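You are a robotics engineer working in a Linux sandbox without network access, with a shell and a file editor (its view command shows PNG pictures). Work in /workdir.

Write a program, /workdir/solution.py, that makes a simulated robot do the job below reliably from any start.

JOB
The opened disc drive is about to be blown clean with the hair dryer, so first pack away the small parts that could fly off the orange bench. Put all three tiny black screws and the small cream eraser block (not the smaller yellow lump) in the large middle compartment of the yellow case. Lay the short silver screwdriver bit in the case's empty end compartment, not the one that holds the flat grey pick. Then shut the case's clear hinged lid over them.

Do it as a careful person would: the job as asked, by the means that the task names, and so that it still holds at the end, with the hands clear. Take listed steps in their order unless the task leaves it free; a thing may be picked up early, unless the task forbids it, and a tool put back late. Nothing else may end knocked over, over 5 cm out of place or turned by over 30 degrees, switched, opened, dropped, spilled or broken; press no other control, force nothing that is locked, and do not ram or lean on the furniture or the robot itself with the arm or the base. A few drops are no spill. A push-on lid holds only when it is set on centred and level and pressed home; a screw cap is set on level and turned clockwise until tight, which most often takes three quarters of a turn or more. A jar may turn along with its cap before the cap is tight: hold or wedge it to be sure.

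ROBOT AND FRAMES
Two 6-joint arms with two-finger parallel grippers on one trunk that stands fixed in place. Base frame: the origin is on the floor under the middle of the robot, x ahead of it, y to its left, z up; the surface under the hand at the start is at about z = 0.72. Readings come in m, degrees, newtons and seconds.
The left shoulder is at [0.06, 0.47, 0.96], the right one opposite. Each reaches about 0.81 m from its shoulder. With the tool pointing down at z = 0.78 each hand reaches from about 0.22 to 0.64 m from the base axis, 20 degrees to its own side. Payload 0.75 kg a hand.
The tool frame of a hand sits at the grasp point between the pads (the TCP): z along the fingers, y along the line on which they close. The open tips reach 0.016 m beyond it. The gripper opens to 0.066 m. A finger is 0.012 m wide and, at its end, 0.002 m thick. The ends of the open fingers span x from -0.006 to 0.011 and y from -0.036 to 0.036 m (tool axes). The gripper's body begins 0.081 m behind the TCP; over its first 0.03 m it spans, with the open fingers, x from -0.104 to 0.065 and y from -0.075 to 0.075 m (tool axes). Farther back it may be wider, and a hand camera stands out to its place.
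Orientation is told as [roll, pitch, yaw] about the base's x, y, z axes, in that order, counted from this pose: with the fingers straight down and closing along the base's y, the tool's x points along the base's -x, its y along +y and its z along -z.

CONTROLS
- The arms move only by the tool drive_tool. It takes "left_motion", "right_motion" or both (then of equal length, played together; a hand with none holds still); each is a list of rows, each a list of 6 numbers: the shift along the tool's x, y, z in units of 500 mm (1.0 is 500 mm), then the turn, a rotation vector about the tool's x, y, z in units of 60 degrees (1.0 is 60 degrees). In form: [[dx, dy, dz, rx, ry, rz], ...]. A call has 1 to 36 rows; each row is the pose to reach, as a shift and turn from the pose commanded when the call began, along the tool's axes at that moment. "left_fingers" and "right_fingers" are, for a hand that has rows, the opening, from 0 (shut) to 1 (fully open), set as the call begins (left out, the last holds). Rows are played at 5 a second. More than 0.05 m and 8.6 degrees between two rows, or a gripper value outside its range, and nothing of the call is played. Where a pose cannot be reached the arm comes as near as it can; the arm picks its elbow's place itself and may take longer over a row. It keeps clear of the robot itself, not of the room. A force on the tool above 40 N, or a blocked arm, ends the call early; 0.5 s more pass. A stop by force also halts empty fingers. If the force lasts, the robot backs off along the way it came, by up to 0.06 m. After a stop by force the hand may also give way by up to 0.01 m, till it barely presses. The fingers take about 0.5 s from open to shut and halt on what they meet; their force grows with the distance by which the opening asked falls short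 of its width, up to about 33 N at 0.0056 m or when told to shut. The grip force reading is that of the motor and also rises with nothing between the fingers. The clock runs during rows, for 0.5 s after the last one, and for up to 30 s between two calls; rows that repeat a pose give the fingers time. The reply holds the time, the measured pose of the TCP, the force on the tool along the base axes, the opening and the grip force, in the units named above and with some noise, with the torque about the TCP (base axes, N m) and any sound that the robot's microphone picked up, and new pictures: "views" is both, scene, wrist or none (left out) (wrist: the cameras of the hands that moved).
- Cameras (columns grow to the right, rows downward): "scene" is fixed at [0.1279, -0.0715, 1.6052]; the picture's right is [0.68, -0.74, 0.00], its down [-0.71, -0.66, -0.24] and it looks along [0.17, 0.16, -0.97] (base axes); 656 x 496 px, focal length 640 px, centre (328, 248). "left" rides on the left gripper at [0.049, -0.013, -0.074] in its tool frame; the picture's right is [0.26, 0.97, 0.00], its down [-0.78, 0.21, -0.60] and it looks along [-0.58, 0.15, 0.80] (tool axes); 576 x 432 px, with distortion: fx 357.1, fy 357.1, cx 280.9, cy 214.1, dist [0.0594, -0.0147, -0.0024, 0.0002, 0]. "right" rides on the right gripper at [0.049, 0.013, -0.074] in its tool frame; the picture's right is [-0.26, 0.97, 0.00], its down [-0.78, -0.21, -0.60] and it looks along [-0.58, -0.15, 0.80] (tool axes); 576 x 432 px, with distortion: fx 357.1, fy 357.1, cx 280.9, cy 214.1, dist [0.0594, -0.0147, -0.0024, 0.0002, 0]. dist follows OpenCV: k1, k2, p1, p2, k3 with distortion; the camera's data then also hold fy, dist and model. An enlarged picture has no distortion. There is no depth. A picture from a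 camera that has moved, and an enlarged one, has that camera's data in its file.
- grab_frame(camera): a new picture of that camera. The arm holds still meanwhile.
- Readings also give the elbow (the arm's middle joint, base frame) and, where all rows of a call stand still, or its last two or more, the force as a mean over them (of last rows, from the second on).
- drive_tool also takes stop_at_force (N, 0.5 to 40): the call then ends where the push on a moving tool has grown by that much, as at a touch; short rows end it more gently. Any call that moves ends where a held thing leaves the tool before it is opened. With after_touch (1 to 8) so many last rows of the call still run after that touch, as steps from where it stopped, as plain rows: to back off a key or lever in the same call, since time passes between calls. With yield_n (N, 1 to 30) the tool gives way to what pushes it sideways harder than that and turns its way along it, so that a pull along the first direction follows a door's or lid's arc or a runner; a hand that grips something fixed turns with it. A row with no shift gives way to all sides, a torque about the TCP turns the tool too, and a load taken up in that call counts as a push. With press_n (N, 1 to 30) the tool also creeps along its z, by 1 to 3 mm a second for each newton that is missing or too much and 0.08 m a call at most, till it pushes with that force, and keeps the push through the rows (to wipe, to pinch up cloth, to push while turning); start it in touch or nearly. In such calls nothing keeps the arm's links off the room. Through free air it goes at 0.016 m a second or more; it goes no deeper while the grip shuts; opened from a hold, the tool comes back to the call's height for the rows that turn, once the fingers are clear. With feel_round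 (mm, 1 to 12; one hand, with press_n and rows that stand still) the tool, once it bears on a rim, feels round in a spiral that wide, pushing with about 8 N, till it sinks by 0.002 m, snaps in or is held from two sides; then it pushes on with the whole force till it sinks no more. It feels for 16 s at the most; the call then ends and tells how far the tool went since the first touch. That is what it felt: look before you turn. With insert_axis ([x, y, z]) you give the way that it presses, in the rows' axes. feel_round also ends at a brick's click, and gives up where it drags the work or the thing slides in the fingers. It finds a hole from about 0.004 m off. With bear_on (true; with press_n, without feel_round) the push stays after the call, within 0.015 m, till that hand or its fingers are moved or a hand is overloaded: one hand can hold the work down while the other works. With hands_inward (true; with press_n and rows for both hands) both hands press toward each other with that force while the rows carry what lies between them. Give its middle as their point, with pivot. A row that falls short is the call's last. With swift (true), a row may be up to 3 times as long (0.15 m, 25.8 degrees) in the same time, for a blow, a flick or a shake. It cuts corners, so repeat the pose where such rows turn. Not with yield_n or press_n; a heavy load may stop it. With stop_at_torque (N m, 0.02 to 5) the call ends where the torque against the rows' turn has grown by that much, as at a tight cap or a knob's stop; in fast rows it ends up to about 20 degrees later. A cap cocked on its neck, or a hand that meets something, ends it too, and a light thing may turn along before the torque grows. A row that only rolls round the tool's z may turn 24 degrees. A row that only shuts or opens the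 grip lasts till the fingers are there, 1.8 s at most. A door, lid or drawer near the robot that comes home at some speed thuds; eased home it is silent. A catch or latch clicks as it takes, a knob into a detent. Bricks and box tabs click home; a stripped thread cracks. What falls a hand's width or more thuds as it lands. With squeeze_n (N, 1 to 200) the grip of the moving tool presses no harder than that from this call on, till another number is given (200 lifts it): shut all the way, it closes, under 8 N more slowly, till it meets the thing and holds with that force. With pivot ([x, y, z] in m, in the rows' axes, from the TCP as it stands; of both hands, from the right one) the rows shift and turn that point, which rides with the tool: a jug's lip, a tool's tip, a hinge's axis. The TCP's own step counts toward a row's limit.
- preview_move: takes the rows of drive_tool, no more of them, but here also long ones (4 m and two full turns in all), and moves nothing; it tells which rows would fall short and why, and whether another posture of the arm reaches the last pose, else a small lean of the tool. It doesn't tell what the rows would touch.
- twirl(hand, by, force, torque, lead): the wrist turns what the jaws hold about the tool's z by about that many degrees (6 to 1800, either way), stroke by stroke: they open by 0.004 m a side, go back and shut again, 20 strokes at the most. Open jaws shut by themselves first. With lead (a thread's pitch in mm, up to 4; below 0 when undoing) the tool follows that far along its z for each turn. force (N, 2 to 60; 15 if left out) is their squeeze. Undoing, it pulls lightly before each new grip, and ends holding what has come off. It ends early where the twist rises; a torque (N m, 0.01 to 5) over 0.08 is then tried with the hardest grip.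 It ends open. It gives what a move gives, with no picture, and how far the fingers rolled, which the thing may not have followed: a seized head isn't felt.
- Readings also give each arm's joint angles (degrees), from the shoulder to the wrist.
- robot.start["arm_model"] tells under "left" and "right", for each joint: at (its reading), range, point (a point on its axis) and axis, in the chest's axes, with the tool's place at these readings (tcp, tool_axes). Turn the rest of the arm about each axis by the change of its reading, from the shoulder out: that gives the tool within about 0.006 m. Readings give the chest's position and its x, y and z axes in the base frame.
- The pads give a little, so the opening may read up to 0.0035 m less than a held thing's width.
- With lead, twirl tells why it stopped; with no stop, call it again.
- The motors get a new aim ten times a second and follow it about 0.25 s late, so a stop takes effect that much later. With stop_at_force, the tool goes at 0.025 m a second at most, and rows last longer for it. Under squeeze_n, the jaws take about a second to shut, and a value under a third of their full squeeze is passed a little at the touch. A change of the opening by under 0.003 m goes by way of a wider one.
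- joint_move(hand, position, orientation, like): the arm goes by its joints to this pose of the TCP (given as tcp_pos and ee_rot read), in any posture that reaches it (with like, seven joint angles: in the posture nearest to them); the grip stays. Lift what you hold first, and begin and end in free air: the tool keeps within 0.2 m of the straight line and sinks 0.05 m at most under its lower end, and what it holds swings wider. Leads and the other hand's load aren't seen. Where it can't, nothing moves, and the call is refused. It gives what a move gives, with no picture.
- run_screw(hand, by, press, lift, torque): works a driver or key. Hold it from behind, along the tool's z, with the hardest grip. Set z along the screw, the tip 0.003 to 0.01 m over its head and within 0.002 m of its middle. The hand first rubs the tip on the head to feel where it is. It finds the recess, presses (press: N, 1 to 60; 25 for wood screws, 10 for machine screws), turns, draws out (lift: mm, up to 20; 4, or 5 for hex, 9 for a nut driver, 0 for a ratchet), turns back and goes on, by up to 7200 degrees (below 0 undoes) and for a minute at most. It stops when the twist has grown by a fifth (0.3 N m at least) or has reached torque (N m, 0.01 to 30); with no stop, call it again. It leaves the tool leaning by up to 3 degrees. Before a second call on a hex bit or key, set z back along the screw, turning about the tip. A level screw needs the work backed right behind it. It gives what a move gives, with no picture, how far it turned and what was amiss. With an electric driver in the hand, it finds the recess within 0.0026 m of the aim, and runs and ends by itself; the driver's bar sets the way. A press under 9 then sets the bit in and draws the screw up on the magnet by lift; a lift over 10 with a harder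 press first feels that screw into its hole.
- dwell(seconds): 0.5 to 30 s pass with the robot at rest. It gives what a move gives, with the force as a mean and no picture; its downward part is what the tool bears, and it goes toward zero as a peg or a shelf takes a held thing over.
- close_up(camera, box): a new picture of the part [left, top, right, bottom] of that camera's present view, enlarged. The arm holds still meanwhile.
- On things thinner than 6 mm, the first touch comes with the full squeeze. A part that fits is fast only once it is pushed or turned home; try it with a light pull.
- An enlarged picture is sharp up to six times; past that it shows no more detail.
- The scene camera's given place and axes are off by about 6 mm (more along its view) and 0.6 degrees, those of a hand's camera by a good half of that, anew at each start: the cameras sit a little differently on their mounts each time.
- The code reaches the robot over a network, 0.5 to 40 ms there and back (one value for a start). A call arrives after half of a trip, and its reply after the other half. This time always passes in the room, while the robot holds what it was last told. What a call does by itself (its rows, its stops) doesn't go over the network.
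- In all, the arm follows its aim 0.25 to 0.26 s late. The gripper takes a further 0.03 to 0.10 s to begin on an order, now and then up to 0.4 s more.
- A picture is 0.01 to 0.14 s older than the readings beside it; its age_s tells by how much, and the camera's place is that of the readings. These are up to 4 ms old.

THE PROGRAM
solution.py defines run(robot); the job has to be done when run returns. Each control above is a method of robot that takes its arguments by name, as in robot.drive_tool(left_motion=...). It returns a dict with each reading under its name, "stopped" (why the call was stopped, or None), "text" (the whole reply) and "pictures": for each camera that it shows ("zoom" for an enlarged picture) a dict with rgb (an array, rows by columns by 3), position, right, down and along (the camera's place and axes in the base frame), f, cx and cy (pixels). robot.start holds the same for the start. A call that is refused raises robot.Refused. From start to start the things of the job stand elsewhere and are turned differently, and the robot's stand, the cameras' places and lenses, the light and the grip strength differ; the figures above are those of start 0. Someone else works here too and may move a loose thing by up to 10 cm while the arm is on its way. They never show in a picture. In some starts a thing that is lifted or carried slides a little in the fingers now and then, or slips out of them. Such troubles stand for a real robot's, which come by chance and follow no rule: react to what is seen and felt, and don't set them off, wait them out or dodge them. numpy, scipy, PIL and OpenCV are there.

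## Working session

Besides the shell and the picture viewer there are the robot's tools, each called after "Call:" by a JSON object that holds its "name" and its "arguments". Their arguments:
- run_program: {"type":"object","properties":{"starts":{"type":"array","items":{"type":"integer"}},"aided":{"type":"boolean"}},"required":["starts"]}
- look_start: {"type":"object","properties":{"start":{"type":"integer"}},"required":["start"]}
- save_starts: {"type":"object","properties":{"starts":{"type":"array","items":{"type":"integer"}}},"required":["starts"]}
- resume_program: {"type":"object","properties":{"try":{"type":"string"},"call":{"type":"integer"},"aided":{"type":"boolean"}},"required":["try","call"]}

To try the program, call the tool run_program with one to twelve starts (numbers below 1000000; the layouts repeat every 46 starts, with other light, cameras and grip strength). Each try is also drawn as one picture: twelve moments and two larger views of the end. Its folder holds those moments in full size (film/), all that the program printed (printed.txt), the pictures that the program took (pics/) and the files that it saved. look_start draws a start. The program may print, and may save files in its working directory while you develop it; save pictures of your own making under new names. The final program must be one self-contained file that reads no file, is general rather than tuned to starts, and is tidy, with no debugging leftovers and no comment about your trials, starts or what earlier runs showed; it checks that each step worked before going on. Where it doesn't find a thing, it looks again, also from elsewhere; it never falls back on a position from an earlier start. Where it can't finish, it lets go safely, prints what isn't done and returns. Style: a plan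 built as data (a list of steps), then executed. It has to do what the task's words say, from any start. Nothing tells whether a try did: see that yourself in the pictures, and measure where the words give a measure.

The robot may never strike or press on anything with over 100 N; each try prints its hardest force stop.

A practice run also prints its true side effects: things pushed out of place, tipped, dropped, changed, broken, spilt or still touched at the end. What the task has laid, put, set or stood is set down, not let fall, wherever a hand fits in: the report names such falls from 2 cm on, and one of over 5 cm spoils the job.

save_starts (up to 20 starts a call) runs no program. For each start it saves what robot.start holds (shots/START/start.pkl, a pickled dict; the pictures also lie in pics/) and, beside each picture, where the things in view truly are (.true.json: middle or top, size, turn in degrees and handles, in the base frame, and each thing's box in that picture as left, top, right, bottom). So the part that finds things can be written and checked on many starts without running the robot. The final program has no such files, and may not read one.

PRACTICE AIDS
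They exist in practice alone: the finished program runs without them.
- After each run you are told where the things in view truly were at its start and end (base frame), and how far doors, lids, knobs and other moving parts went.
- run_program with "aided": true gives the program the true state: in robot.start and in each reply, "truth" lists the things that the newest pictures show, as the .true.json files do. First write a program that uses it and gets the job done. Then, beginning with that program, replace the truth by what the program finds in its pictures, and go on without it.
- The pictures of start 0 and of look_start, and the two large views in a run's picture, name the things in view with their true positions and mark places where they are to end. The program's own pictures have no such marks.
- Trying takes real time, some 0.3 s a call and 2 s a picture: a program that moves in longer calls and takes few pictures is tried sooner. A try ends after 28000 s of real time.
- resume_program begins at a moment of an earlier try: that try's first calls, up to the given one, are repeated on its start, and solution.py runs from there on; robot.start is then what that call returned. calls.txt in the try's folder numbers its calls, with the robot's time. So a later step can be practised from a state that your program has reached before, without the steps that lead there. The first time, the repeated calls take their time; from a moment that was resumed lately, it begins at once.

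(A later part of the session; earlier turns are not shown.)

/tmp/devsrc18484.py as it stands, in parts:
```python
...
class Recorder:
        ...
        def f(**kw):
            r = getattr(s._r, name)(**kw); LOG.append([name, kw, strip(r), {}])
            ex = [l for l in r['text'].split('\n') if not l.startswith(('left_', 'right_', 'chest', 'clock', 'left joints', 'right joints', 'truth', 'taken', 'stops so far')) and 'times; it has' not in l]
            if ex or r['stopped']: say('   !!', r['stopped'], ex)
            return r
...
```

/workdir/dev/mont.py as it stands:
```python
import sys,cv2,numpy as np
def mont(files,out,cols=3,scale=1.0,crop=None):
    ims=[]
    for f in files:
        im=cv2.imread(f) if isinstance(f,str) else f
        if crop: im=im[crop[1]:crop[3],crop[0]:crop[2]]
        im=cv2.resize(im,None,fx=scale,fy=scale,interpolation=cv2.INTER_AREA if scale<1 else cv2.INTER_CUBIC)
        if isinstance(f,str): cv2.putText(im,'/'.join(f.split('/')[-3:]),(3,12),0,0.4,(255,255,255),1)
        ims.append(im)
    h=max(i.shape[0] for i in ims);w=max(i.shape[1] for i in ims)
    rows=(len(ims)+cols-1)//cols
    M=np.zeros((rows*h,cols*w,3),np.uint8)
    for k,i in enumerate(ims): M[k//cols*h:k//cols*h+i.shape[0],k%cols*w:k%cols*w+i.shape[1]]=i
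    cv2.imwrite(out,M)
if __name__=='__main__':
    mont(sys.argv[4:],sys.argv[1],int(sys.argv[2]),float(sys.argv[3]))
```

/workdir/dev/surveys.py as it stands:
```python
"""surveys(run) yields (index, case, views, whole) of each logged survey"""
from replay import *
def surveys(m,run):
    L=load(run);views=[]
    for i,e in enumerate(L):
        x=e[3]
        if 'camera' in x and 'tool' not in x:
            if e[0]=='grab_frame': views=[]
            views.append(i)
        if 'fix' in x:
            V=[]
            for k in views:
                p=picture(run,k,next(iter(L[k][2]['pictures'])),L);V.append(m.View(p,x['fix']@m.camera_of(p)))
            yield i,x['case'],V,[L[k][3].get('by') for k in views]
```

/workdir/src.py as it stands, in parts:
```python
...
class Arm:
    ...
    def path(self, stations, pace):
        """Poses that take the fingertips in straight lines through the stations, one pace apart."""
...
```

Call:
{"name": "run_program", "arguments": {"starts": [167,168,169,170,171,172,173,174,175,176,177,178]}}

```text
start 167: the program ran to its end; ended at 379 s after 294 calls; force stops 0; side effects: none; picture: runs/063_start167/film.png
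truly, at the start (base frame, m): screw case middle well top [0.493, -0.033, 0.723], turned -45.0 degrees; eraser middle [0.394, 0.141, 0.723], turned -13.0 degrees; driver bit middle [0.36, 0.019, 0.723], turned -56.0 degrees; screw case near well top [0.463, -0.062, 0.723], turned -45.0 degrees; clear case lid middle [0.535, -0.068, 0.774], turned to 110.0 degrees (shut 0.0, open 180.0); screw case middle [0.495, -0.028, 0.729], turned -45.0 degrees; red meter plug middle [0.343, 0.366, 0.758], turned -57.0 degrees; test lead middle [0.305, 0.341, 0.73]; prying pick middle [0.515, 0.013, 0.724], turned -45.0 degrees; network plug middle [0.28, 0.36, 0.724], turned -92.0 degrees; zero knob middle [0.386, 0.398, 0.755], turned to -0.0 degrees (shut -90.0, open 90.0); range dial middle [0.343, 0.417, 0.756], turned to -0.0 degrees (shut 0.0, open 330.0); laser sled middle [0.6, 0.298, 0.76], slid to 0.0 (shut 0.0, open 0.016); near memory clip middle [0.64, 0.162, 0.748], turned to 0.0 degrees (shut 0.0, open 4.0); test lead middle [0.349, 0.439, 0.748]; multimeter middle [0.375, 0.436, 0.737], turned -57.0 degrees
truly, at the end (base frame, m): screw case middle well top [0.49, -0.035, 0.723], turned -45.0 degrees; eraser middle [0.502, -0.053, 0.726], turned 45.0 degrees; driver bit middle [0.457, -0.068, 0.726], turned -45.0 degrees; screw case near well top [0.461, -0.065, 0.723], turned -45.0 degrees; clear case lid middle [0.493, -0.031, 0.739], turned to -0.0 degrees (shut 0.0, open 180.0); red meter plug middle [0.343, 0.366, 0.758], turned -57.0 degrees; range dial middle [0.343, 0.417, 0.756], turned to -0.0 degrees (shut 0.0, open 330.0); test lead middle [0.349, 0.439, 0.748]; zero knob middle [0.386, 0.398, 0.755], turned to -0.0 degrees (shut -90.0, open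 90.0); test lead middle [0.305, 0.341, 0.73]; network plug middle [0.28, 0.36, 0.724], turned -92.0 degrees; multimeter middle [0.375, 0.436, 0.737], turned -57.0 degrees; white network cable middle [0.223, 0.481, 0.736]; white usb lead middle [0.227, 0.481, 0.734]; test probe middle [0.349, 0.522, 0.733], turned 39.0 degrees; phone charger middle [0.201, 0.524, 0.731], turned 133.0 degrees
truly, parts that move: clear case lid turns from 0 (shut) to 180 (open) degrees: 110 at the start, -0 to 110.1 on the way, -0 at the end; zero knob turns from -90 (shut) to 90 (open) degrees: -0 at the start, -0 to -0 on the way, -0 at the end; range dial turns from 0 (shut) to 330 (open) degrees: -0 at the start, -0 to -0 on the way, -0 at the end; laser sled slides from 0 (shut) to 16 (open) mm: 0 at the start, 0 to 0 on the way, 0 at the end; near memory clip turns from 0 (shut) to 4 (open) degrees: 0 at the start, 0 to 0 on the way, 0 at the end; black laptop lid turns from 0 (shut) to 125 (open) degrees: -0 at the start, -0 to -0 on the way, -0 at the end; far memory clip turns from 0 (shut) to 4 (open) degrees: 0 at the start, 0 to 0 on the way, 0 at the end; drive spindle turns from 0 (shut) to 360 (open) degrees: -0 at the start, -0 to -0 on the way, -0 at the end
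The screws, the eraser and the bit are packed and the lid is shut.

start 168: the program ran to its end; ended at 376 s after 279 calls; force stops 0; side effects: none; picture: runs/063_start168/film.png
truly, at the start (base frame, m): laptop screw middle [0.407, 0.122, 0.723], turned -176.0 degrees; screw case middle well top [0.475, -0.072, 0.723], turned -90.0 degrees; laptop screw middle [0.38, 0.099, 0.723], turned 177.0 degrees; eraser middle [0.425, 0.05, 0.723], turned -171.0 degrees; driver bit middle [0.373, -0.062, 0.723], turned 24.0 degrees; screw case near well top [0.433, -0.072, 0.723], turned -90.0 degrees; clear case lid middle [0.48, -0.126, 0.774], turned to 110.0 degrees (shut 0.0, open 180.0); screw case middle [0.48, -0.07, 0.729], turned -90.0 degrees; prying pick middle [0.524, -0.055, 0.724], turned -90.0 degrees; hair dryer cord middle [0.593, -0.253, 0.726]; mains tester middle [0.722, -0.211, 0.727], turned 5.0 degrees; flat screwdriver middle [0.765, -0.221, 0.729], turned 11.0 degrees; near memory clip middle [0.717, -0.038, 0.748], turned to 0.0 degrees (shut 0.0, open 4.0); test lead middle [0.607, 0.325, 0.73]
truly, at the end (base frame, m): laptop screw middle [0.496, -0.092, 0.726], turned -34.0 degrees; screw case middle well top [0.473, -0.071, 0.723], turned -90.0 degrees; laptop screw middle [0.491, -0.05, 0.726], turned 118.0 degrees; eraser middle [0.466, -0.086, 0.726], turned 176.0 degrees; driver bit middle [0.433, -0.072, 0.726], turned 89.0 degrees; screw case near well top [0.432, -0.071, 0.723], turned -90.0 degrees; clear case lid middle [0.478, -0.07, 0.739], turned to -0.0 degrees (shut 0.0, open 180.0); floor fan vanes middle [0.283, -0.664, 0.99], turned to 0.0 degrees (shut 0.0, open 180.0); network plug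 middle [0.603, 0.356, 0.724], turned -137.0 degrees; test lead middle [0.607, 0.325, 0.73]; hair dryer cord middle [0.593, -0.253, 0.726]; red meter plug middle [0.651, 0.316, 0.758], turned -102.0 degrees; phone plug middle [0.62, 0.517, 0.726], turned 98.0 degrees; black meter plug middle [0.668, 0.396, 0.758], turned -102.0 degrees; white network cable middle [0.648, 0.482, 0.736]
truly, parts that move: clear case lid turns from 0 (shut) to 180 (open) degrees: 110 at the start, -0 to 110.1 on the way, -0 at the end; near memory clip turns from 0 (shut) to 4 (open) degrees: 0 at the start, 0 to 0 on the way, 0 at the end; black laptop lid turns from 0 (shut) to 125 (open) degrees: -0 at the start, -0 to -0 on the way, -0 at the end; far memory clip turns from 0 (shut) to 4 (open) degrees: 0 at the start, 0 to 0 on the way, 0 at the end; laser sled slides from 0 (shut) to 16 (open) mm: 0 at the start, 0 to 0 on the way, 0 at the end; zero knob turns from -90 (shut) to 90 (open) degrees: -0 at the start, -0 to -0 on the way, -0 at the end; range dial turns from 0 (shut) to 330 (open) degrees: -0 at the start, -0 to -0 on the way, -0 at the end; floor fan vanes turns from 0 (shut) to 180 (open) degrees: 0 at the start, 0 to 0 on the way, 0 at the end
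The screws, the eraser and the bit are packed and the lid is shut.

start 169: the program ran to its end; ended at 380 s after 295 calls; force stops 0; side effects: none; picture: runs/063_start169/film.png
truly, at the start (base frame, m): screw case middle well top [0.457, 0.003, 0.723], turned -45.0 degrees; laptop screw middle [0.431, -0.115, 0.723], turned 149.0 degrees; eraser middle [0.426, 0.104, 0.723], turned 138.0 degrees; driver bit middle [0.346, 0.13, 0.723], turned -154.0 degrees; screw case near well top [0.428, -0.027, 0.723], turned -45.0 degrees; clear case lid middle [0.499, -0.032, 0.774], turned to 110.0 degrees (shut 0.0, open 180.0); prying pick middle [0.48, 0.049, 0.724], turned -45.0 degrees; screw case middle [0.46, 0.007, 0.729], turned -45.0 degrees; near memory clip middle [0.604, 0.198, 0.748], turned to 0.0 degrees (shut 0.0, open 4.0); memory module middle [0.623, 0.227, 0.746], turned -40.0 degrees; opened laptop middle [0.612, 0.231, 0.74], turned -40.0 degrees; black laptop lid middle [0.611, 0.23, 0.723], turned to -0.0 degrees (shut 0.0, open 125.0); red meter plug middle [0.307, 0.401, 0.758], turned -57.0 degrees; test lead middle [0.27, 0.377, 0.73]; drive spindle middle [0.602, 0.324, 0.76], turned to -0.0 degrees (shut 0.0, open 360.0); disc drive middle [0.603, 0.323, 0.758], turned -56.0 degrees
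truly, at the end (base frame, m): screw case middle well top [0.456, 0.002, 0.723], turned -45.0 degrees; eraser middle [0.467, -0.019, 0.726], turned -135.0 degrees; driver bit middle [0.428, -0.025, 0.726], turned 135.0 degrees; screw case near well top [0.427, -0.027, 0.723], turned -45.0 degrees; clear case lid middle [0.459, 0.006, 0.739], turned to -0.0 degrees (shut 0.0, open 180.0); red meter plug middle [0.307, 0.401, 0.758], turned -57.0 degrees; range dial middle [0.307, 0.452, 0.756], turned to -0.0 degrees (shut 0.0, open 330.0); black meter plug middle [0.263, 0.47, 0.758], turned -57.0 degrees; zero knob middle [0.351, 0.433, 0.755], turned to -0.0 degrees (shut -90.0, open 90.0); test lead middle [0.313, 0.475, 0.748]; test lead middle [0.27, 0.377, 0.73]; network plug middle [0.245, 0.395, 0.724], turned -92.0 degrees; multimeter middle [0.339, 0.471, 0.737], turned -57.0 degrees; white usb lead middle [0.192, 0.516, 0.734]; white network cable middle [0.187, 0.516, 0.736]; laser sled middle [0.565, 0.333, 0.76], slid to 0.0 (shut 0.0, open 0.016)
truly, parts that move: clear case lid turns from 0 (shut) to 180 (open) degrees: 110 at the start, -0 to 110.1 on the way, -0 at the end; near memory clip turns from 0 (shut) to 4 (open) degrees: 0 at the start, 0 to 0 on the way, 0 at the end; black laptop lid turns from 0 (shut) to 125 (open) degrees: -0 at the start, -0 to -0 on the way, -0 at the end; drive spindle turns from 0 (shut) to 360 (open) degrees: -0 at the start, -0 to -0 on the way, -0 at the end; range dial turns from 0 (shut) to 330 (open) degrees: -0 at the start, -0 to -0 on the way, -0 at the end; zero knob turns from -90 (shut) to 90 (open) degrees: -0 at the start, -0 to -0 on the way, -0 at the end; far memory clip turns from 0 (shut)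 to 4 (open) degrees: 0 at the start, 0 to 0 on the way, 0 at the end; laser sled slides from 0 (shut) to 16 (open) mm: 0 at the start, 0 to 0 on the way, 0 at the end
The screws, the eraser and the bit are packed and the lid is shut.

start 170: the program ran to its end; ended at 408 s after 284 calls; force stops 0; side effects: none; picture: runs/063_start170/film.png
truly, at the start (base frame, m): laptop screw middle [0.414, 0.153, 0.723], turned 88.0 degrees; screw case middle well top [0.375, -0.072, 0.723], turned -90.0 degrees; laptop screw middle [0.441, -0.315, 0.723], turned -100.0 degrees; eraser middle [0.349, 0.143, 0.723], turned -124.0 degrees; driver bit middle [0.421, 0.054, 0.723], turned 17.0 degrees; screw case near well top [0.333, -0.072, 0.723], turned -90.0 degrees; clear case lid middle [0.38, -0.126, 0.774], turned to 110.0 degrees (shut 0.0, open 180.0); prying pick middle [0.424, -0.055, 0.724], turned -90.0 degrees; screw case middle [0.38, -0.07, 0.729], turned -90.0 degrees; hair dryer cord middle [0.493, -0.253, 0.726]; red meter plug middle [0.551, 0.316, 0.758], turned -102.0 degrees; test lead middle [0.507, 0.325, 0.73]; near memory clip middle [0.617, -0.038, 0.748], turned to 0.0 degrees (shut 0.0, open 4.0); zero knob middle [0.604, 0.308, 0.755], turned to -0.0 degrees (shut -90.0, open 90.0); laser sled middle [0.685, 0.085, 0.76], slid to 0.0 (shut 0.0, open 0.016); mains tester middle [0.622, -0.211, 0.727], turned 5.0 degrees
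truly, at the end (base frame, m): laptop screw middle [0.392, -0.094, 0.726], turned 73.0 degrees; screw case middle well top [0.369, -0.072, 0.723], turned -90.0 degrees; eraser middle [0.369, -0.092, 0.726], turned 2.0 degrees; driver bit middle [0.325, -0.073, 0.726], turned -91.0 degrees; screw case near well top [0.328, -0.072, 0.723], turned -90.0 degrees; clear case lid middle [0.374, -0.071, 0.739], turned to -0.0 degrees (shut 0.0, open 180.0); network plug middle [0.503, 0.356, 0.724], turned -137.0 degrees; test lead middle [0.507, 0.325, 0.73]; hair dryer cord middle [0.493, -0.253, 0.726]; red meter plug middle [0.551, 0.316, 0.758], turned -102.0 degrees; black meter plug middle [0.568, 0.396, 0.758], turned -102.0 degrees; white network cable middle [0.548, 0.482, 0.736]; white usb lead middle [0.551, 0.479, 0.734]; charger cable middle [0.551, 0.529, 0.726]; rosin lump middle [0.592, -0.443, 0.744], turned -90.0 degrees; test lead middle [0.607, 0.364, 0.748]
truly, parts that move: clear case lid turns from 0 (shut) to 180 (open) degrees: 110 at the start, -0 to 110.1 on the way, -0 at the end; near memory clip turns from 0 (shut) to 4 (open) degrees: 0 at the start, 0 to 0 on the way, 0 at the end; zero knob turns from -90 (shut) to 90 (open) degrees: -0 at the start, -0 to -0 on the way, -0 at the end; laser sled slides from 0 (shut) to 16 (open) mm: 0 at the start, 0 to 0 on the way, 0 at the end; black laptop lid turns from 0 (shut) to 125 (open) degrees: -0 at the start, -0 to -0 on the way, -0 at the end; far memory clip turns from 0 (shut) to 4 (open) degrees: 0 at the start, 0 to 0 on the way, 0 at the end; silver laptop lid turns from 0 (shut) to 130 (open) degrees: -0 at the start, -0 to -0 on the way, -0 at the end; tweezer arm turns from 0 (shut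) to 3 (open) degrees: -0 at the start, -0 to -0 on the way, -0 at the end
The screws, the eraser and the bit are packed and the lid is shut.

start 171: the program ran to its end; ended at 361 s after 256 calls; force stops 0; side effects: none; picture: runs/063_start171/film.png
truly, at the start (base frame, m): screw case middle well top [0.492, -0.033, 0.723], turned -45.0 degrees; laptop screw middle [0.476, -0.213, 0.723], turned 117.0 degrees; eraser middle [0.435, 0.069, 0.723], turned 54.0 degrees; driver bit middle [0.352, 0.066, 0.723], turned 150.0 degrees; screw case near well top [0.463, -0.062, 0.723], turned -45.0 degrees; clear case lid middle [0.535, -0.068, 0.774], turned to 110.0 degrees (shut 0.0, open 180.0); red meter plug middle [0.343, 0.366, 0.758], turned -57.0 degrees; test lead middle [0.306, 0.341, 0.73]; prying pick middle [0.515, 0.013, 0.724], turned -45.0 degrees; zero knob middle [0.386, 0.398, 0.755], turned to -0.0 degrees (shut -90.0, open 90.0); screw case middle [0.495, -0.028, 0.729], turned -45.0 degrees; laser sled middle [0.601, 0.297, 0.76], slid to 0.0 (shut 0.0, open 0.016); network plug middle [0.28, 0.36, 0.724], turned -92.0 degrees; near memory clip middle [0.64, 0.162, 0.748], turned to 0.0 degrees (shut 0.0, open 4.0); drive spindle middle [0.638, 0.289, 0.76], turned to -0.0 degrees (shut 0.0, open 360.0); disc tray middle [0.628, 0.303, 0.756], slid to 0.0 (shut 0.0, open 0.095)
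truly, at the end (base frame, m): screw case middle well top [0.492, -0.033, 0.723], turned -45.0 degrees; eraser middle [0.495, -0.054, 0.726], turned 44.0 degrees; driver bit middle [0.466, -0.059, 0.726], turned 135.0 degrees; screw case near well top [0.463, -0.063, 0.723], turned -45.0 degrees; clear case lid middle [0.495, -0.029, 0.739], turned to -0.0 degrees (shut 0.0, open 180.0); black meter plug middle [0.298, 0.435, 0.758], turned -57.0 degrees; red meter plug middle [0.343, 0.366, 0.758], turned -57.0 degrees; test lead middle [0.349, 0.439, 0.748]; zero knob middle [0.386, 0.398, 0.755], turned to -0.0 degrees (shut -90.0, open 90.0); network plug middle [0.28, 0.36, 0.724], turned -92.0 degrees; test lead middle [0.306, 0.341, 0.73]; white network cable middle [0.223, 0.481, 0.736]; white usb lead middle [0.227, 0.481, 0.734]; multimeter middle [0.375, 0.435, 0.737], turned -57.0 degrees; charger cable middle [0.192, 0.517, 0.726]; jack socket middle [0.448, 0.497, 0.726], turned -75.0 degrees
truly, parts that move: clear case lid turns from 0 (shut) to 180 (open) degrees: 110 at the start, -0 to 110.1 on the way, -0 at the end; zero knob turns from -90 (shut) to 90 (open) degrees: -0 at the start, -0 to -0 on the way, -0 at the end; laser sled slides from 0 (shut) to 16 (open) mm: 0 at the start, 0 to 0 on the way, 0 at the end; near memory clip turns from 0 (shut) to 4 (open) degrees: 0 at the start, 0 to 0 on the way, 0 at the end; drive spindle turns from 0 (shut) to 360 (open) degrees: -0 at the start, -0 to -0 on the way, -0 at the end; disc tray slides from 0 (shut) to 95 (open) mm: 0 at the start, 0 to 0 on the way, 0 at the end; black laptop lid turns from 0 (shut) to 125 (open) degrees: -0 at the start, -0 to -0 on the way, -0 at the end; far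 memory clip turns from 0 (shut) to 4 (open) degrees: 0 at the start, 0 to 0 on the way, 0 at the end
The screws, the eraser and the bit are packed and the lid is shut.

start 172: the program ran to its end; ended at 389 s after 296 calls; force stops 0; side effects: none; picture: runs/063_start172/film.png
truly, at the start (base frame, m): screw case middle well top [0.457, 0.002, 0.723], turned -45.0 degrees; eraser middle [0.351, 0.202, 0.723], turned 25.0 degrees; driver bit middle [0.266, 0.061, 0.723], turned -121.0 degrees; screw case near well top [0.428, -0.027, 0.723], turned -45.0 degrees; clear case lid middle [0.499, -0.033, 0.774], turned to 110.0 degrees (shut 0.0, open 180.0); prying pick middle [0.48, 0.048, 0.724], turned -45.0 degrees; screw case middle [0.46, 0.007, 0.729], turned -45.0 degrees; near memory clip middle [0.604, 0.198, 0.748], turned to 0.0 degrees (shut 0.0, open 4.0); memory module middle [0.623, 0.227, 0.746], turned -40.0 degrees; opened laptop middle [0.612, 0.231, 0.74], turned -40.0 degrees; black laptop lid middle [0.611, 0.23, 0.723], turned to -0.0 degrees (shut 0.0, open 125.0); drive spindle middle [0.602, 0.324, 0.76], turned to -0.0 degrees (shut 0.0, open 360.0); test lead middle [0.27, 0.377, 0.73]; disc drive middle [0.603, 0.323, 0.758], turned -56.0 degrees; disc tray middle [0.593, 0.339, 0.756], slid to 0.0 (shut 0.0, open 0.095); zero knob middle [0.351, 0.433, 0.755], turned to -0.0 degrees (shut -90.0, open 90.0)
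truly, at the end (base frame, m): screw case middle well top [0.455, 0.002, 0.723], turned -45.0 degrees; eraser middle [0.461, -0.015, 0.726], turned 44.0 degrees; driver bit middle [0.425, -0.025, 0.726], turned -45.0 degrees; screw case near well top [0.425, -0.027, 0.723], turned -45.0 degrees; clear case lid middle [0.458, 0.006, 0.739], turned to -0.0 degrees (shut 0.0, open 180.0); range dial middle [0.307, 0.452, 0.756], turned to -0.0 degrees (shut 0.0, open 330.0); test lead middle [0.313, 0.475, 0.748]; test lead middle [0.27, 0.377, 0.73]; network plug middle [0.245, 0.395, 0.724], turned -92.0 degrees; multimeter middle [0.34, 0.471, 0.737], turned -57.0 degrees; white usb lead middle [0.192, 0.516, 0.734]; white network cable middle [0.187, 0.516, 0.736]; phone plug middle [0.282, 0.529, 0.723], turned -40.0 degrees; test probe middle [0.313, 0.557, 0.733], turned 39.0 degrees; phone plug middle [0.292, 0.548, 0.726], turned -153.0 degrees; network plug middle [0.278, 0.566, 0.726], turned -3.0 degrees
truly, parts that move: clear case lid turns from 0 (shut) to 180 (open) degrees: 110 at the start, -0 to 110.1 on the way, -0 at the end; near memory clip turns from 0 (shut) to 4 (open) degrees: 0 at the start, 0 to 0 on the way, 0 at the end; black laptop lid turns from 0 (shut) to 125 (open) degrees: -0 at the start, -0 to -0 on the way, -0 at the end; drive spindle turns from 0 (shut) to 360 (open) degrees: -0 at the start, -0 to -0 on the way, -0 at the end; disc tray slides from 0 (shut) to 95 (open) mm: 0 at the start, 0 to 0 on the way, 0 at the end; zero knob turns from -90 (shut) to 90 (open) degrees: -0 at the start, -0 to -0 on the way, -0 at the end; range dial turns from 0 (shut) to 330 (open) degrees: -0 at the start, -0 to -0 on the way, -0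 at the end; far memory clip turns from 0 (shut) to 4 (open) degrees: 0 at the start, 0 to 0 on the way, 0 at the end
The screws, the eraser and the bit are packed and the lid is shut.

start 173: the program ran to its end; ended at 404 s after 296 calls; force stops 0; side effects: none; picture: runs/063_start173/film.png
truly, at the start (base frame, m): laptop screw middle [0.437, 0.055, 0.723], turned 96.0 degrees; screw case middle well top [0.475, -0.072, 0.723], turned -90.0 degrees; laptop screw middle [0.427, -0.203, 0.723], turned 23.0 degrees; eraser middle [0.418, 0.103, 0.723], turned -47.0 degrees; driver bit middle [0.363, -0.089, 0.723], turned -139.0 degrees; screw case near well top [0.433, -0.072, 0.723], turned -90.0 degrees; clear case lid middle [0.48, -0.126, 0.774], turned to 110.0 degrees (shut 0.0, open 180.0); screw case middle [0.48, -0.07, 0.729], turned -90.0 degrees; prying pick middle [0.524, -0.055, 0.724], turned -90.0 degrees; test lead middle [0.607, 0.325, 0.73]; hair dryer cord middle [0.593, -0.253, 0.726]; red meter plug middle [0.651, 0.316, 0.758], turned -102.0 degrees; zero knob middle [0.704, 0.308, 0.755], turned to -0.0 degrees (shut -90.0, open 90.0); range dial middle [0.687, 0.352, 0.756], turned to -0.0 degrees (shut 0.0, open 330.0); mains tester middle [0.722, -0.211, 0.727], turned 5.0 degrees; test lead middle [0.707, 0.364, 0.748]
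truly, at the end (base frame, m): laptop screw middle [0.485, -0.086, 0.725], turned 164.0 degrees; screw case middle well top [0.476, -0.069, 0.723], turned -91.0 degrees; eraser middle [0.455, -0.059, 0.726], turned -91.0 degrees; driver bit middle [0.435, -0.071, 0.726], turned -91.0 degrees; screw case near well top [0.434, -0.069, 0.723], turned -91.0 degrees; clear case lid middle [0.481, -0.069, 0.739], turned to -0.0 degrees (shut 0.0, open 180.0); floor fan vanes middle [0.283, -0.664, 0.99], turned to 0.0 degrees (shut 0.0, open 180.0); network plug middle [0.603, 0.356, 0.724], turned -137.0 degrees; test lead middle [0.607, 0.325, 0.73]; hair dryer cord middle [0.593, -0.253, 0.726]; red meter plug middle [0.651, 0.316, 0.758], turned -102.0 degrees; white network cable middle [0.648, 0.482, 0.736]
truly, parts that move: clear case lid turns from 0 (shut) to 180 (open) degrees: 110 at the start, -0 to 110.1 on the way, -0 at the end; zero knob turns from -90 (shut) to 90 (open) degrees: -0 at the start, -0 to -0 on the way, -0 at the end; range dial turns from 0 (shut) to 330 (open) degrees: -0 at the start, -0 to -0 on the way, -0 at the end; near memory clip turns from 0 (shut) to 4 (open) degrees: 0 at the start, 0 to 0 on the way, 0 at the end; black laptop lid turns from 0 (shut) to 125 (open) degrees: -0 at the start, -0 to -0 on the way, -0 at the end; laser sled slides from 0 (shut) to 16 (open) mm: 0 at the start, 0 to 0 on the way, 0 at the end; far memory clip turns from 0 (shut) to 4 (open) degrees: 0 at the start, 0 to 0 on the way, 0 at the end; floor fan vanes turns from 0 (shut) to 180 (open) degrees: 0 at the start, 0 to 0 on the way, 0 at the end
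The screws, the eraser and the bit are packed and the lid is shut.

start 174: the program ran to its end; ended at 387 s after 271 calls; force stops 0; side effects: none; picture: runs/063_start174/film.png
truly, at the start (base frame, m): screw case middle well top [0.457, 0.003, 0.723], turned -45.0 degrees; laptop screw middle [0.563, -0.107, 0.723], turned 144.0 degrees; eraser middle [0.349, 0.12, 0.723], turned -39.0 degrees; driver bit middle [0.385, -0.09, 0.723], turned -176.0 degrees; screw case near well top [0.428, -0.027, 0.723], turned -45.0 degrees; clear case lid middle [0.499, -0.032, 0.774], turned to 110.0 degrees (shut 0.0, open 180.0); screw case middle [0.46, 0.007, 0.729], turned -45.0 degrees; prying pick middle [0.48, 0.049, 0.724], turned -45.0 degrees; laser sled middle [0.565, 0.333, 0.76], slid to 0.0 (shut 0.0, open 0.016); near memory clip middle [0.604, 0.198, 0.748], turned to 0.0 degrees (shut 0.0, open 4.0); red meter plug middle [0.307, 0.401, 0.758], turned -57.0 degrees; memory module middle [0.623, 0.227, 0.746], turned -40.0 degrees; drive spindle middle [0.602, 0.324, 0.76], turned to -0.0 degrees (shut 0.0, open 360.0); disc tray middle [0.592, 0.339, 0.756], slid to 0.0 (shut 0.0, open 0.095); opened laptop middle [0.612, 0.231, 0.74], turned -40.0 degrees; disc drive middle [0.603, 0.323, 0.758], turned -56.0 degrees
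truly, at the end (base frame, m): screw case middle well top [0.453, -0.002, 0.723], turned -45.0 degrees; eraser middle [0.463, -0.019, 0.726], turned 45.0 degrees; driver bit middle [0.421, -0.035, 0.726], turned -40.0 degrees; screw case near well top [0.423, -0.031, 0.723], turned -45.0 degrees; clear case lid middle [0.456, 0.002, 0.739], turned to -0.0 degrees (shut 0.0, open 180.0); red meter plug middle [0.307, 0.401, 0.758], turned -57.0 degrees; range dial middle [0.307, 0.452, 0.756], turned to -0.0 degrees (shut 0.0, open 330.0); black meter plug middle [0.263, 0.47, 0.758], turned -57.0 degrees; zero knob middle [0.351, 0.433, 0.755], turned to -0.0 degrees (shut -90.0, open 90.0); test lead middle [0.27, 0.377, 0.73]; test lead middle [0.313, 0.475, 0.748]; network plug middle [0.245, 0.395, 0.724], turned -92.0 degrees; multimeter middle [0.339, 0.471, 0.737], turned -57.0 degrees; white usb lead middle [0.192, 0.516, 0.734]; white network cable middle [0.187, 0.516, 0.736]; phone plug middle [0.282, 0.529, 0.723], turned -40.0 degrees
truly, parts that move: clear case lid turns from 0 (shut) to 180 (open) degrees: 110 at the start, -0 to 110.2 on the way, -0 at the end; laser sled slides from 0 (shut) to 16 (open) mm: 0 at the start, 0 to 0 on the way, 0 at the end; near memory clip turns from 0 (shut) to 4 (open) degrees: 0 at the start, 0 to 0 on the way, 0 at the end; drive spindle turns from 0 (shut) to 360 (open) degrees: -0 at the start, -0 to -0 on the way, -0 at the end; disc tray slides from 0 (shut) to 95 (open) mm: 0 at the start, 0 to 0 on the way, 0 at the end; range dial turns from 0 (shut) to 330 (open) degrees: -0 at the start, -0 to -0 on the way, -0 at the end; zero knob turns from -90 (shut) to 90 (open) degrees: -0 at the start, -0 to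 -0 on the way, -0 at the end; black laptop lid turns from 0 (shut) to 125 (open) degrees: -0 at the start, -0 to -0 on the way, -0 at the end
The screws, the eraser and the bit are packed and the lid is shut.

start 175: the program ran to its end; ended at 422 s after 304 calls; force stops 0; side effects: none; picture: runs/063_start175/film.png
truly, at the start (base frame, m): screw case middle well top [0.475, -0.072, 0.723], turned -90.0 degrees; laptop screw middle [0.484, 0.036, 0.723], turned 30.0 degrees; laptop screw middle [0.5, -0.314, 0.723], turned 102.0 degrees; eraser middle [0.435, 0.051, 0.723], turned -116.0 degrees; driver bit middle [0.343, 0.081, 0.723], turned -94.0 degrees; screw case near well top [0.433, -0.072, 0.723], turned -90.0 degrees; clear case lid middle [0.48, -0.126, 0.774], turned to 110.0 degrees (shut 0.0, open 180.0); hair dryer cord middle [0.593, -0.253, 0.726]; screw case middle [0.48, -0.07, 0.729], turned -90.0 degrees; prying pick middle [0.524, -0.055, 0.724], turned -90.0 degrees; mains tester middle [0.723, -0.211, 0.727], turned 5.0 degrees; flat screwdriver middle [0.765, -0.221, 0.729], turned 12.0 degrees; rosin lump middle [0.692, -0.443, 0.744], turned -90.0 degrees; near memory clip middle [0.717, -0.038, 0.748], turned to 0.0 degrees (shut 0.0, open 4.0); solder coil middle [0.721, -0.467, 0.746], turned -90.0 degrees; silver laptop lid middle [0.727, -0.46, 0.738], turned to -0.0 degrees (shut 0.0, open 130.0)
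truly, at the end (base frame, m): screw case middle well top [0.474, -0.071, 0.723], turned -90.0 degrees; laptop screw middle [0.478, -0.051, 0.726], turned 90.0 degrees; eraser middle [0.465, -0.089, 0.726], turned 178.0 degrees; driver bit middle [0.434, -0.074, 0.726], turned -91.0 degrees; screw case near well top [0.432, -0.071, 0.723], turned -90.0 degrees; clear case lid middle [0.479, -0.071, 0.739], turned to -0.0 degrees (shut 0.0, open 180.0); floor fan vanes middle [0.284, -0.664, 0.99], turned to 0.0 degrees (shut 0.0, open 180.0); network plug middle [0.603, 0.356, 0.724], turned -137.0 degrees; test lead middle [0.607, 0.325, 0.73]; hair dryer cord middle [0.593, -0.253, 0.726]; phone plug middle [0.62, 0.518, 0.726], turned 98.0 degrees
truly, parts that move: clear case lid turns from 0 (shut) to 180 (open) degrees: 110 at the start, -0 to 110.1 on the way, -0 at the end; near memory clip turns from 0 (shut) to 4 (open) degrees: 0 at the start, 0 to 0 on the way, 0 at the end; silver laptop lid turns from 0 (shut) to 130 (open) degrees: -0 at the start, -0 to -0 on the way, -0 at the end; black laptop lid turns from 0 (shut) to 125 (open) degrees: -0 at the start, -0 to -0 on the way, -0 at the end; far memory clip turns from 0 (shut) to 4 (open) degrees: 0 at the start, 0 to 0 on the way, 0 at the end; laser sled slides from 0 (shut) to 16 (open) mm: 0 at the start, 0 to 0 on the way, 0 at the end; range dial turns from 0 (shut) to 330 (open) degrees: -0 at the start, -0 to -0 on the way, -0 at the end; zero knob turns from -90 (shut) to 90 (open) degrees: -0 at the start, -0 to -0 on the way, -0 at the end
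Could not put the first screw in the middle compartment at this attempt: the screw is not where it was seen.
The screws, the eraser and the bit are packed and the lid is shut.

start 176: the program ran to its end; ended at 400 s after 294 calls; force stops 0; side effects: none; picture: runs/063_start176/film.png
truly, at the start (base frame, m): screw case middle well top [0.475, -0.072, 0.723], turned -90.0 degrees; laptop screw middle [0.373, 0.181, 0.723], turned 99.0 degrees; laptop screw middle [0.386, -0.127, 0.723], turned 98.0 degrees; eraser middle [0.531, 0.035, 0.723], turned 4.0 degrees; driver bit middle [0.441, 0.05, 0.723], turned 7.0 degrees; screw case near well top [0.433, -0.072, 0.723], turned -90.0 degrees; clear case lid middle [0.48, -0.126, 0.774], turned to 110.0 degrees (shut 0.0, open 180.0); screw case middle [0.48, -0.07, 0.729], turned -90.0 degrees; prying pick middle [0.524, -0.055, 0.724], turned -90.0 degrees; hair dryer cord middle [0.593, -0.253, 0.726]; test lead middle [0.607, 0.325, 0.73]; red meter plug middle [0.651, 0.316, 0.758], turned -102.0 degrees
truly, at the end (base frame, m): screw case middle well top [0.473, -0.071, 0.723], turned -90.0 degrees; laptop screw middle [0.49, -0.062, 0.725], turned -126.0 degrees; laptop screw middle [0.485, -0.041, 0.725], turned -5.0 degrees; eraser middle [0.467, -0.088, 0.726], turned 0.0 degrees; driver bit middle [0.434, -0.072, 0.726], turned 92.0 degrees; screw case near well top [0.431, -0.071, 0.723], turned -90.0 degrees; clear case lid middle [0.478, -0.07, 0.739], turned to -0.0 degrees (shut 0.0, open 180.0); floor fan vanes middle [0.283, -0.664, 0.99], turned to 0.0 degrees (shut 0.0, open 180.0); hair dryer cord middle [0.593, -0.253, 0.726]; test lead middle [0.607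, 0.325, 0.73]; red meter plug middle [0.651, 0.316, 0.758], turned -102.0 degrees
truly, parts that move: clear case lid turns from 0 (shut) to 180 (open) degrees: 110 at the start, -0 to 110.1 on the way, -0 at the end; near memory clip turns from 0 (shut) to 4 (open) degrees: 0 at the start, 0 to 0 on the way, 0 at the end; black laptop lid turns from 0 (shut) to 125 (open) degrees: -0 at the start, -0 to -0 on the way, -0 at the end; far memory clip turns from 0 (shut) to 4 (open) degrees: 0 at the start, 0 to 0 on the way, 0 at the end; laser sled slides from 0 (shut) to 16 (open) mm: 0 at the start, 0 to 0 on the way, 0 at the end; zero knob turns from -90 (shut) to 90 (open) degrees: -0 at the start, -0 to -0 on the way, -0 at the end; range dial turns from 0 (shut) to 330 (open) degrees: -0 at the start, -0 to -0 on the way, -0 at the end; drive spindle turns from 0 (shut) to 360 (open) degrees: -0 at the start, -0 to -0 on the way, -0 at the end
Could not put the second screw in the middle compartment at this attempt: the screw is not in its compartment.
The screws, the eraser and the bit are packed and the lid is shut.

start 177: the program ran to its end; ended at 454 s after 347 calls; force stops 0; side effects: none; picture: runs/063_start177/film.png
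truly, at the start (base frame, m): laptop screw middle [0.399, 0.147, 0.723], turned 73.0 degrees; screw case middle well top [0.493, -0.033, 0.723], turned -45.0 degrees; eraser middle [0.332, 0.103, 0.723], turned -135.0 degrees; driver bit middle [0.338, -0.061, 0.723], turned -95.0 degrees; screw case near well top [0.463, -0.062, 0.723], turned -45.0 degrees; clear case lid middle [0.535, -0.068, 0.774], turned to 110.0 degrees (shut 0.0, open 180.0); screw case middle [0.495, -0.028, 0.729], turned -45.0 degrees; prying pick middle [0.515, 0.013, 0.724], turned -45.0 degrees; red meter plug middle [0.343, 0.366, 0.758], turned -57.0 degrees; test lead middle [0.305, 0.341, 0.73]; zero knob middle [0.386, 0.398, 0.755], turned to -0.0 degrees (shut -90.0, open 90.0); laser sled middle [0.6, 0.298, 0.76], slid to 0.0 (shut 0.0, open 0.016); near memory clip middle [0.64, 0.162, 0.748], turned to 0.0 degrees (shut 0.0, open 4.0); network plug middle [0.28, 0.36, 0.724], turned -92.0 degrees; drive spindle middle [0.638, 0.289, 0.76], turned to -0.0 degrees (shut 0.0, open 360.0); memory module middle [0.659, 0.192, 0.746], turned -40.0 degrees
truly, at the end (base frame, m): laptop screw middle [0.481, -0.017, 0.726], turned 80.0 degrees; screw case middle well top [0.491, -0.034, 0.723], turned -45.0 degrees; eraser middle [0.497, -0.052, 0.726], turned -136.0 degrees; driver bit middle [0.464, -0.064, 0.726], turned -43.0 degrees; screw case near well top [0.461, -0.064, 0.723], turned -45.0 degrees; clear case lid middle [0.494, -0.03, 0.739], turned to -0.0 degrees (shut 0.0, open 180.0); red meter plug middle [0.343, 0.366, 0.758], turned -57.0 degrees; test lead middle [0.349, 0.439, 0.748]; zero knob middle [0.386, 0.398, 0.755], turned to -0.0 degrees (shut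 -90.0, open 90.0); network plug middle [0.28, 0.36, 0.724], turned -92.0 degrees; test lead middle [0.305, 0.341, 0.73]; white network cable middle [0.223, 0.481, 0.736]; white usb lead middle [0.227, 0.481, 0.734]; multimeter middle [0.375, 0.436, 0.737], turned -57.0 degrees; jack socket middle [0.448, 0.497, 0.726], turned -75.0 degrees; microphone plug middle [0.467, 0.515, 0.729], turned -83.0 degrees
truly, parts that move: clear case lid turns from 0 (shut) to 180 (open) degrees: 110 at the start, -0 to 110.1 on the way, -0 at the end; zero knob turns from -90 (shut) to 90 (open) degrees: -0 at the start, -0 to -0 on the way, -0 at the end; laser sled slides from 0 (shut) to 16 (open) mm: 0 at the start, 0 to 0 on the way, 0 at the end; near memory clip turns from 0 (shut) to 4 (open) degrees: 0 at the start, 0 to 0 on the way, 0 at the end; drive spindle turns from 0 (shut) to 360 (open) degrees: -0 at the start, -0 to -0 on the way, -0 at the end; black laptop lid turns from 0 (shut) to 125 (open) degrees: -0 at the start, -0 to -0 on the way, -0 at the end; far memory clip turns from 0 (shut) to 4 (open) degrees: 0 at the start, 0 to 0 on the way, 0 at the end
Could not put the third screw in the middle compartment at this attempt: the screw is not properly in the fingers.
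The screws, the eraser and the bit are packed and the lid is shut.

start 178: the program ran to its end; ended at 415 s after 287 calls; force stops 0; side effects: none; picture: runs/063_start178/film.png
truly, at the start (base frame, m): laptop screw middle [0.379, 0.059, 0.723], turned 60.0 degrees; screw case middle well top [0.475, -0.072, 0.723], turned -90.0 degrees; laptop screw middle [0.305, 0.143, 0.723], turned -61.0 degrees; laptop screw middle [0.53, -0.236, 0.723], turned 95.0 degrees; eraser middle [0.539, 0.076, 0.723], turned 68.0 degrees; driver bit middle [0.35, -0.105, 0.723], turned 5.0 degrees; screw case near well top [0.433, -0.072, 0.723], turned -90.0 degrees; clear case lid middle [0.48, -0.126, 0.774], turned to 110.0 degrees (shut 0.0, open 180.0); hair dryer cord middle [0.593, -0.253, 0.726]; screw case middle [0.48, -0.07, 0.729], turned -90.0 degrees; prying pick middle [0.524, -0.055, 0.724], turned -90.0 degrees; mains tester middle [0.723, -0.211, 0.727], turned 5.0 degrees; flat screwdriver middle [0.765, -0.221, 0.729], turned 12.0 degrees; rosin lump middle [0.692, -0.443, 0.744], turned -90.0 degrees; near memory clip middle [0.717, -0.038, 0.748], turned to 0.0 degrees (shut 0.0, open 4.0); solder coil middle [0.721, -0.467, 0.746], turned -90.0 degrees
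truly, at the end (base frame, m): laptop screw middle [0.476, -0.057, 0.725], turned -114.0 degrees; screw case middle well top [0.473, -0.071, 0.723], turned -90.0 degrees; laptop screw middle [0.496, -0.058, 0.726], turned -80.0 degrees; eraser middle [0.47, -0.089, 0.726], turned 2.0 degrees; driver bit middle [0.433, -0.07, 0.726], turned 90.0 degrees; screw case near well top [0.431, -0.071, 0.723], turned -90.0 degrees; clear case lid middle [0.478, -0.071, 0.739], turned to -0.0 degrees (shut 0.0, open 180.0); floor fan vanes middle [0.284, -0.664, 0.99], turned to 0.0 degrees (shut 0.0, open 180.0); network plug middle [0.603, 0.356, 0.724], turned -137.0 degrees; test lead middle [0.607, 0.325, 0.73]; hair dryer cord middle [0.593, -0.253, 0.726]; red meter plug middle [0.651, 0.316, 0.758], turned -102.0 degrees; phone plug middle [0.62, 0.518, 0.726], turned 98.0 degrees
truly, parts that move: clear case lid turns from 0 (shut) to 180 (open) degrees: 110 at the start, -0 to 110.1 on the way, -0 at the end; near memory clip turns from 0 (shut) to 4 (open) degrees: 0 at the start, 0 to 0 on the way, 0 at the end; black laptop lid turns from 0 (shut) to 125 (open) degrees: -0 at the start, -0 to -0 on the way, -0 at the end; far memory clip turns from 0 (shut) to 4 (open) degrees: 0 at the start, 0 to 0 on the way, 0 at the end; laser sled slides from 0 (shut) to 16 (open) mm: 0 at the start, 0 to 0 on the way, 0 at the end; zero knob turns from -90 (shut) to 90 (open) degrees: -0 at the start, -0 to -0 on the way, -0 at the end; range dial turns from 0 (shut) to 330 (open) degrees: -0 at the start, -0 to -0 on the way, -0 at the end; floor fan vanes turns from 0 (shut) to 180 (open) degrees: 0 at the start, 0 to 0 on the way, 0 at the end
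The screws, the eraser and the bit are packed and the lid is shut.
```

```bash
cd /workdir && cp solution.py dev/solution_063.py && ls runs/063_start167 runs/063_start167/film && ls runs/063_start167/pics | tail -30 && cat runs/063_start167/pics/$(ls runs/063_start167/pics | grep json | tail -1); tail -20 runs/063_start167/calls.txt; cat dev/end.py; cat dev/pics.py
```

```text
runs/063_start167:
calls.txt
film
film.png
pics
printed.txt
solution.py

runs/063_start167/film:
00_0s.png
01_23s.png
02_42s.png
03_69s.png
04_89s.png
05_117s.png
06_150s.png
07_188s.png
08_221s.png
09_274s.png
10_337s.png
11_379s.png
304_zoom.json
304_zoom.png
316_scene.json
316_scene.png
317_zoom.json
317_zoom.png
318_zoom.json
318_zoom.png
319_zoom.json
319_zoom.png
320_zoom.json
320_zoom.png
321_zoom.json
321_zoom.png
322_zoom.json
322_zoom.png
323_zoom.json
323_zoom.png
324_zoom.json
324_zoom.png
325_zoom.json
325_zoom.png
326_zoom.json
326_zoom.png
327_zoom.json
327_zoom.png
328_zoom.json
328_zoom.png
329_zoom.json
329_zoom.png
{"position": [0.6115, -0.125, 1.6623], "right": [0.3994, 0.9168, 0.0], "down": [0.864, -0.3764, -0.3346], "along": [-0.3067, 0.1336, -0.9424], "f": 1753.3, "cx": -615.0, "cy": -465.0, "age_s": 0.131}275 360.1 s drive_tool
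276 365.0 s drive_tool
277 369.9 s drive_tool
278 372.3 s drive_tool
279 374.4 s drive_tool
280 378.4 s drive_tool
281 378.4 s grab_frame
282 378.4 s close_up
283 378.6 s close_up
284 378.7 s close_up
285 378.7 s close_up
286 378.7 s close_up
287 378.8 s close_up
288 378.8 s close_up
289 378.9 s close_up
290 378.9 s close_up
291 378.9 s close_up
292 379.0 s close_up
293 379.0 s close_up
294 379.1 s close_up
"""end.py glob [cols]: the case in the last two surveys (before and after the lid)"""
import sys;sys.path.insert(0,'/workdir/dev')
from replay import *
from surveys import surveys
from mont import mont
m=module();ims=[]
for run in sorted(glob.glob('/workdir/runs/'+sys.argv[1])):
    V=[(i,case,views[1]) for i,case,views,by in surveys(m,run)]
    for i,case,v in (V[-2:] if os.environ.get('BOTH') else V[-2:-1]):
        im=np.ascontiguousarray(v.sample(m.carry(case,m.plane_grid(.072,.045,.0004,.0065)))[0][::-1,:,::-1].astype(np.uint8))
        cv2.putText(im,f'{os.path.basename(run)} {i}',(3,12),0,.45,(255,255,255));ims.append(im)
mont(ims,'/workdir/view/a.png',int(sys.argv[2]) if sys.argv[2:] else 4,1);print(len(ims))
import sys,glob,cv2,os;sys.path.insert(0,'/workdir/dev')
from mont import mont
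fs=sum((sorted(glob.glob('/workdir/runs/'+g)) for g in sys.argv[3:]),[])
ims=[]
for f in fs:
    im=cv2.imread(f);im=cv2.resize(im,(576,432));cv2.putText(im,f.split('/')[-3][:3]+' '+os.path.basename(f),(4,22),0,.7,(255,255,255),2);ims.append(im)
mont(ims,'/workdir/view/a.png',int(sys.argv[1]),float(sys.argv[2]));print(len(ims))
```

```bash
cd /workdir && cat > dev/final_end.py <<'EOF'
"""final_end.py glob [cols] [scale] [back]: the close view of the case in the last survey"""
import sys,glob,cv2,os;sys.path.insert(0,'/workdir/dev')
from mont import mont
ims=[];back=int(sys.argv[4]) if sys.argv[4:] else 1
for run in sorted(glob.glob('/workdir/runs/'+sys.argv[1])):
    fs=sorted(glob.glob(run+'/pics/*.png'))
    k=[i for i,f in enumerate(fs) if f.endswith('_scene.png')][-back]
    im=cv2.resize(cv2.imread(fs[k+1]),(576,432));cv2.putText(im,os.path.basename(run),(4,22),0,.7,(255,255,255),2);ims.append(im)
mont(ims,'/workdir/view/a.png',int(sys.argv[2]),float(sys.argv[3]));print(len(ims))
EOF
python dev/final_end.py '063*' 4 0.85
```

```text
12
```

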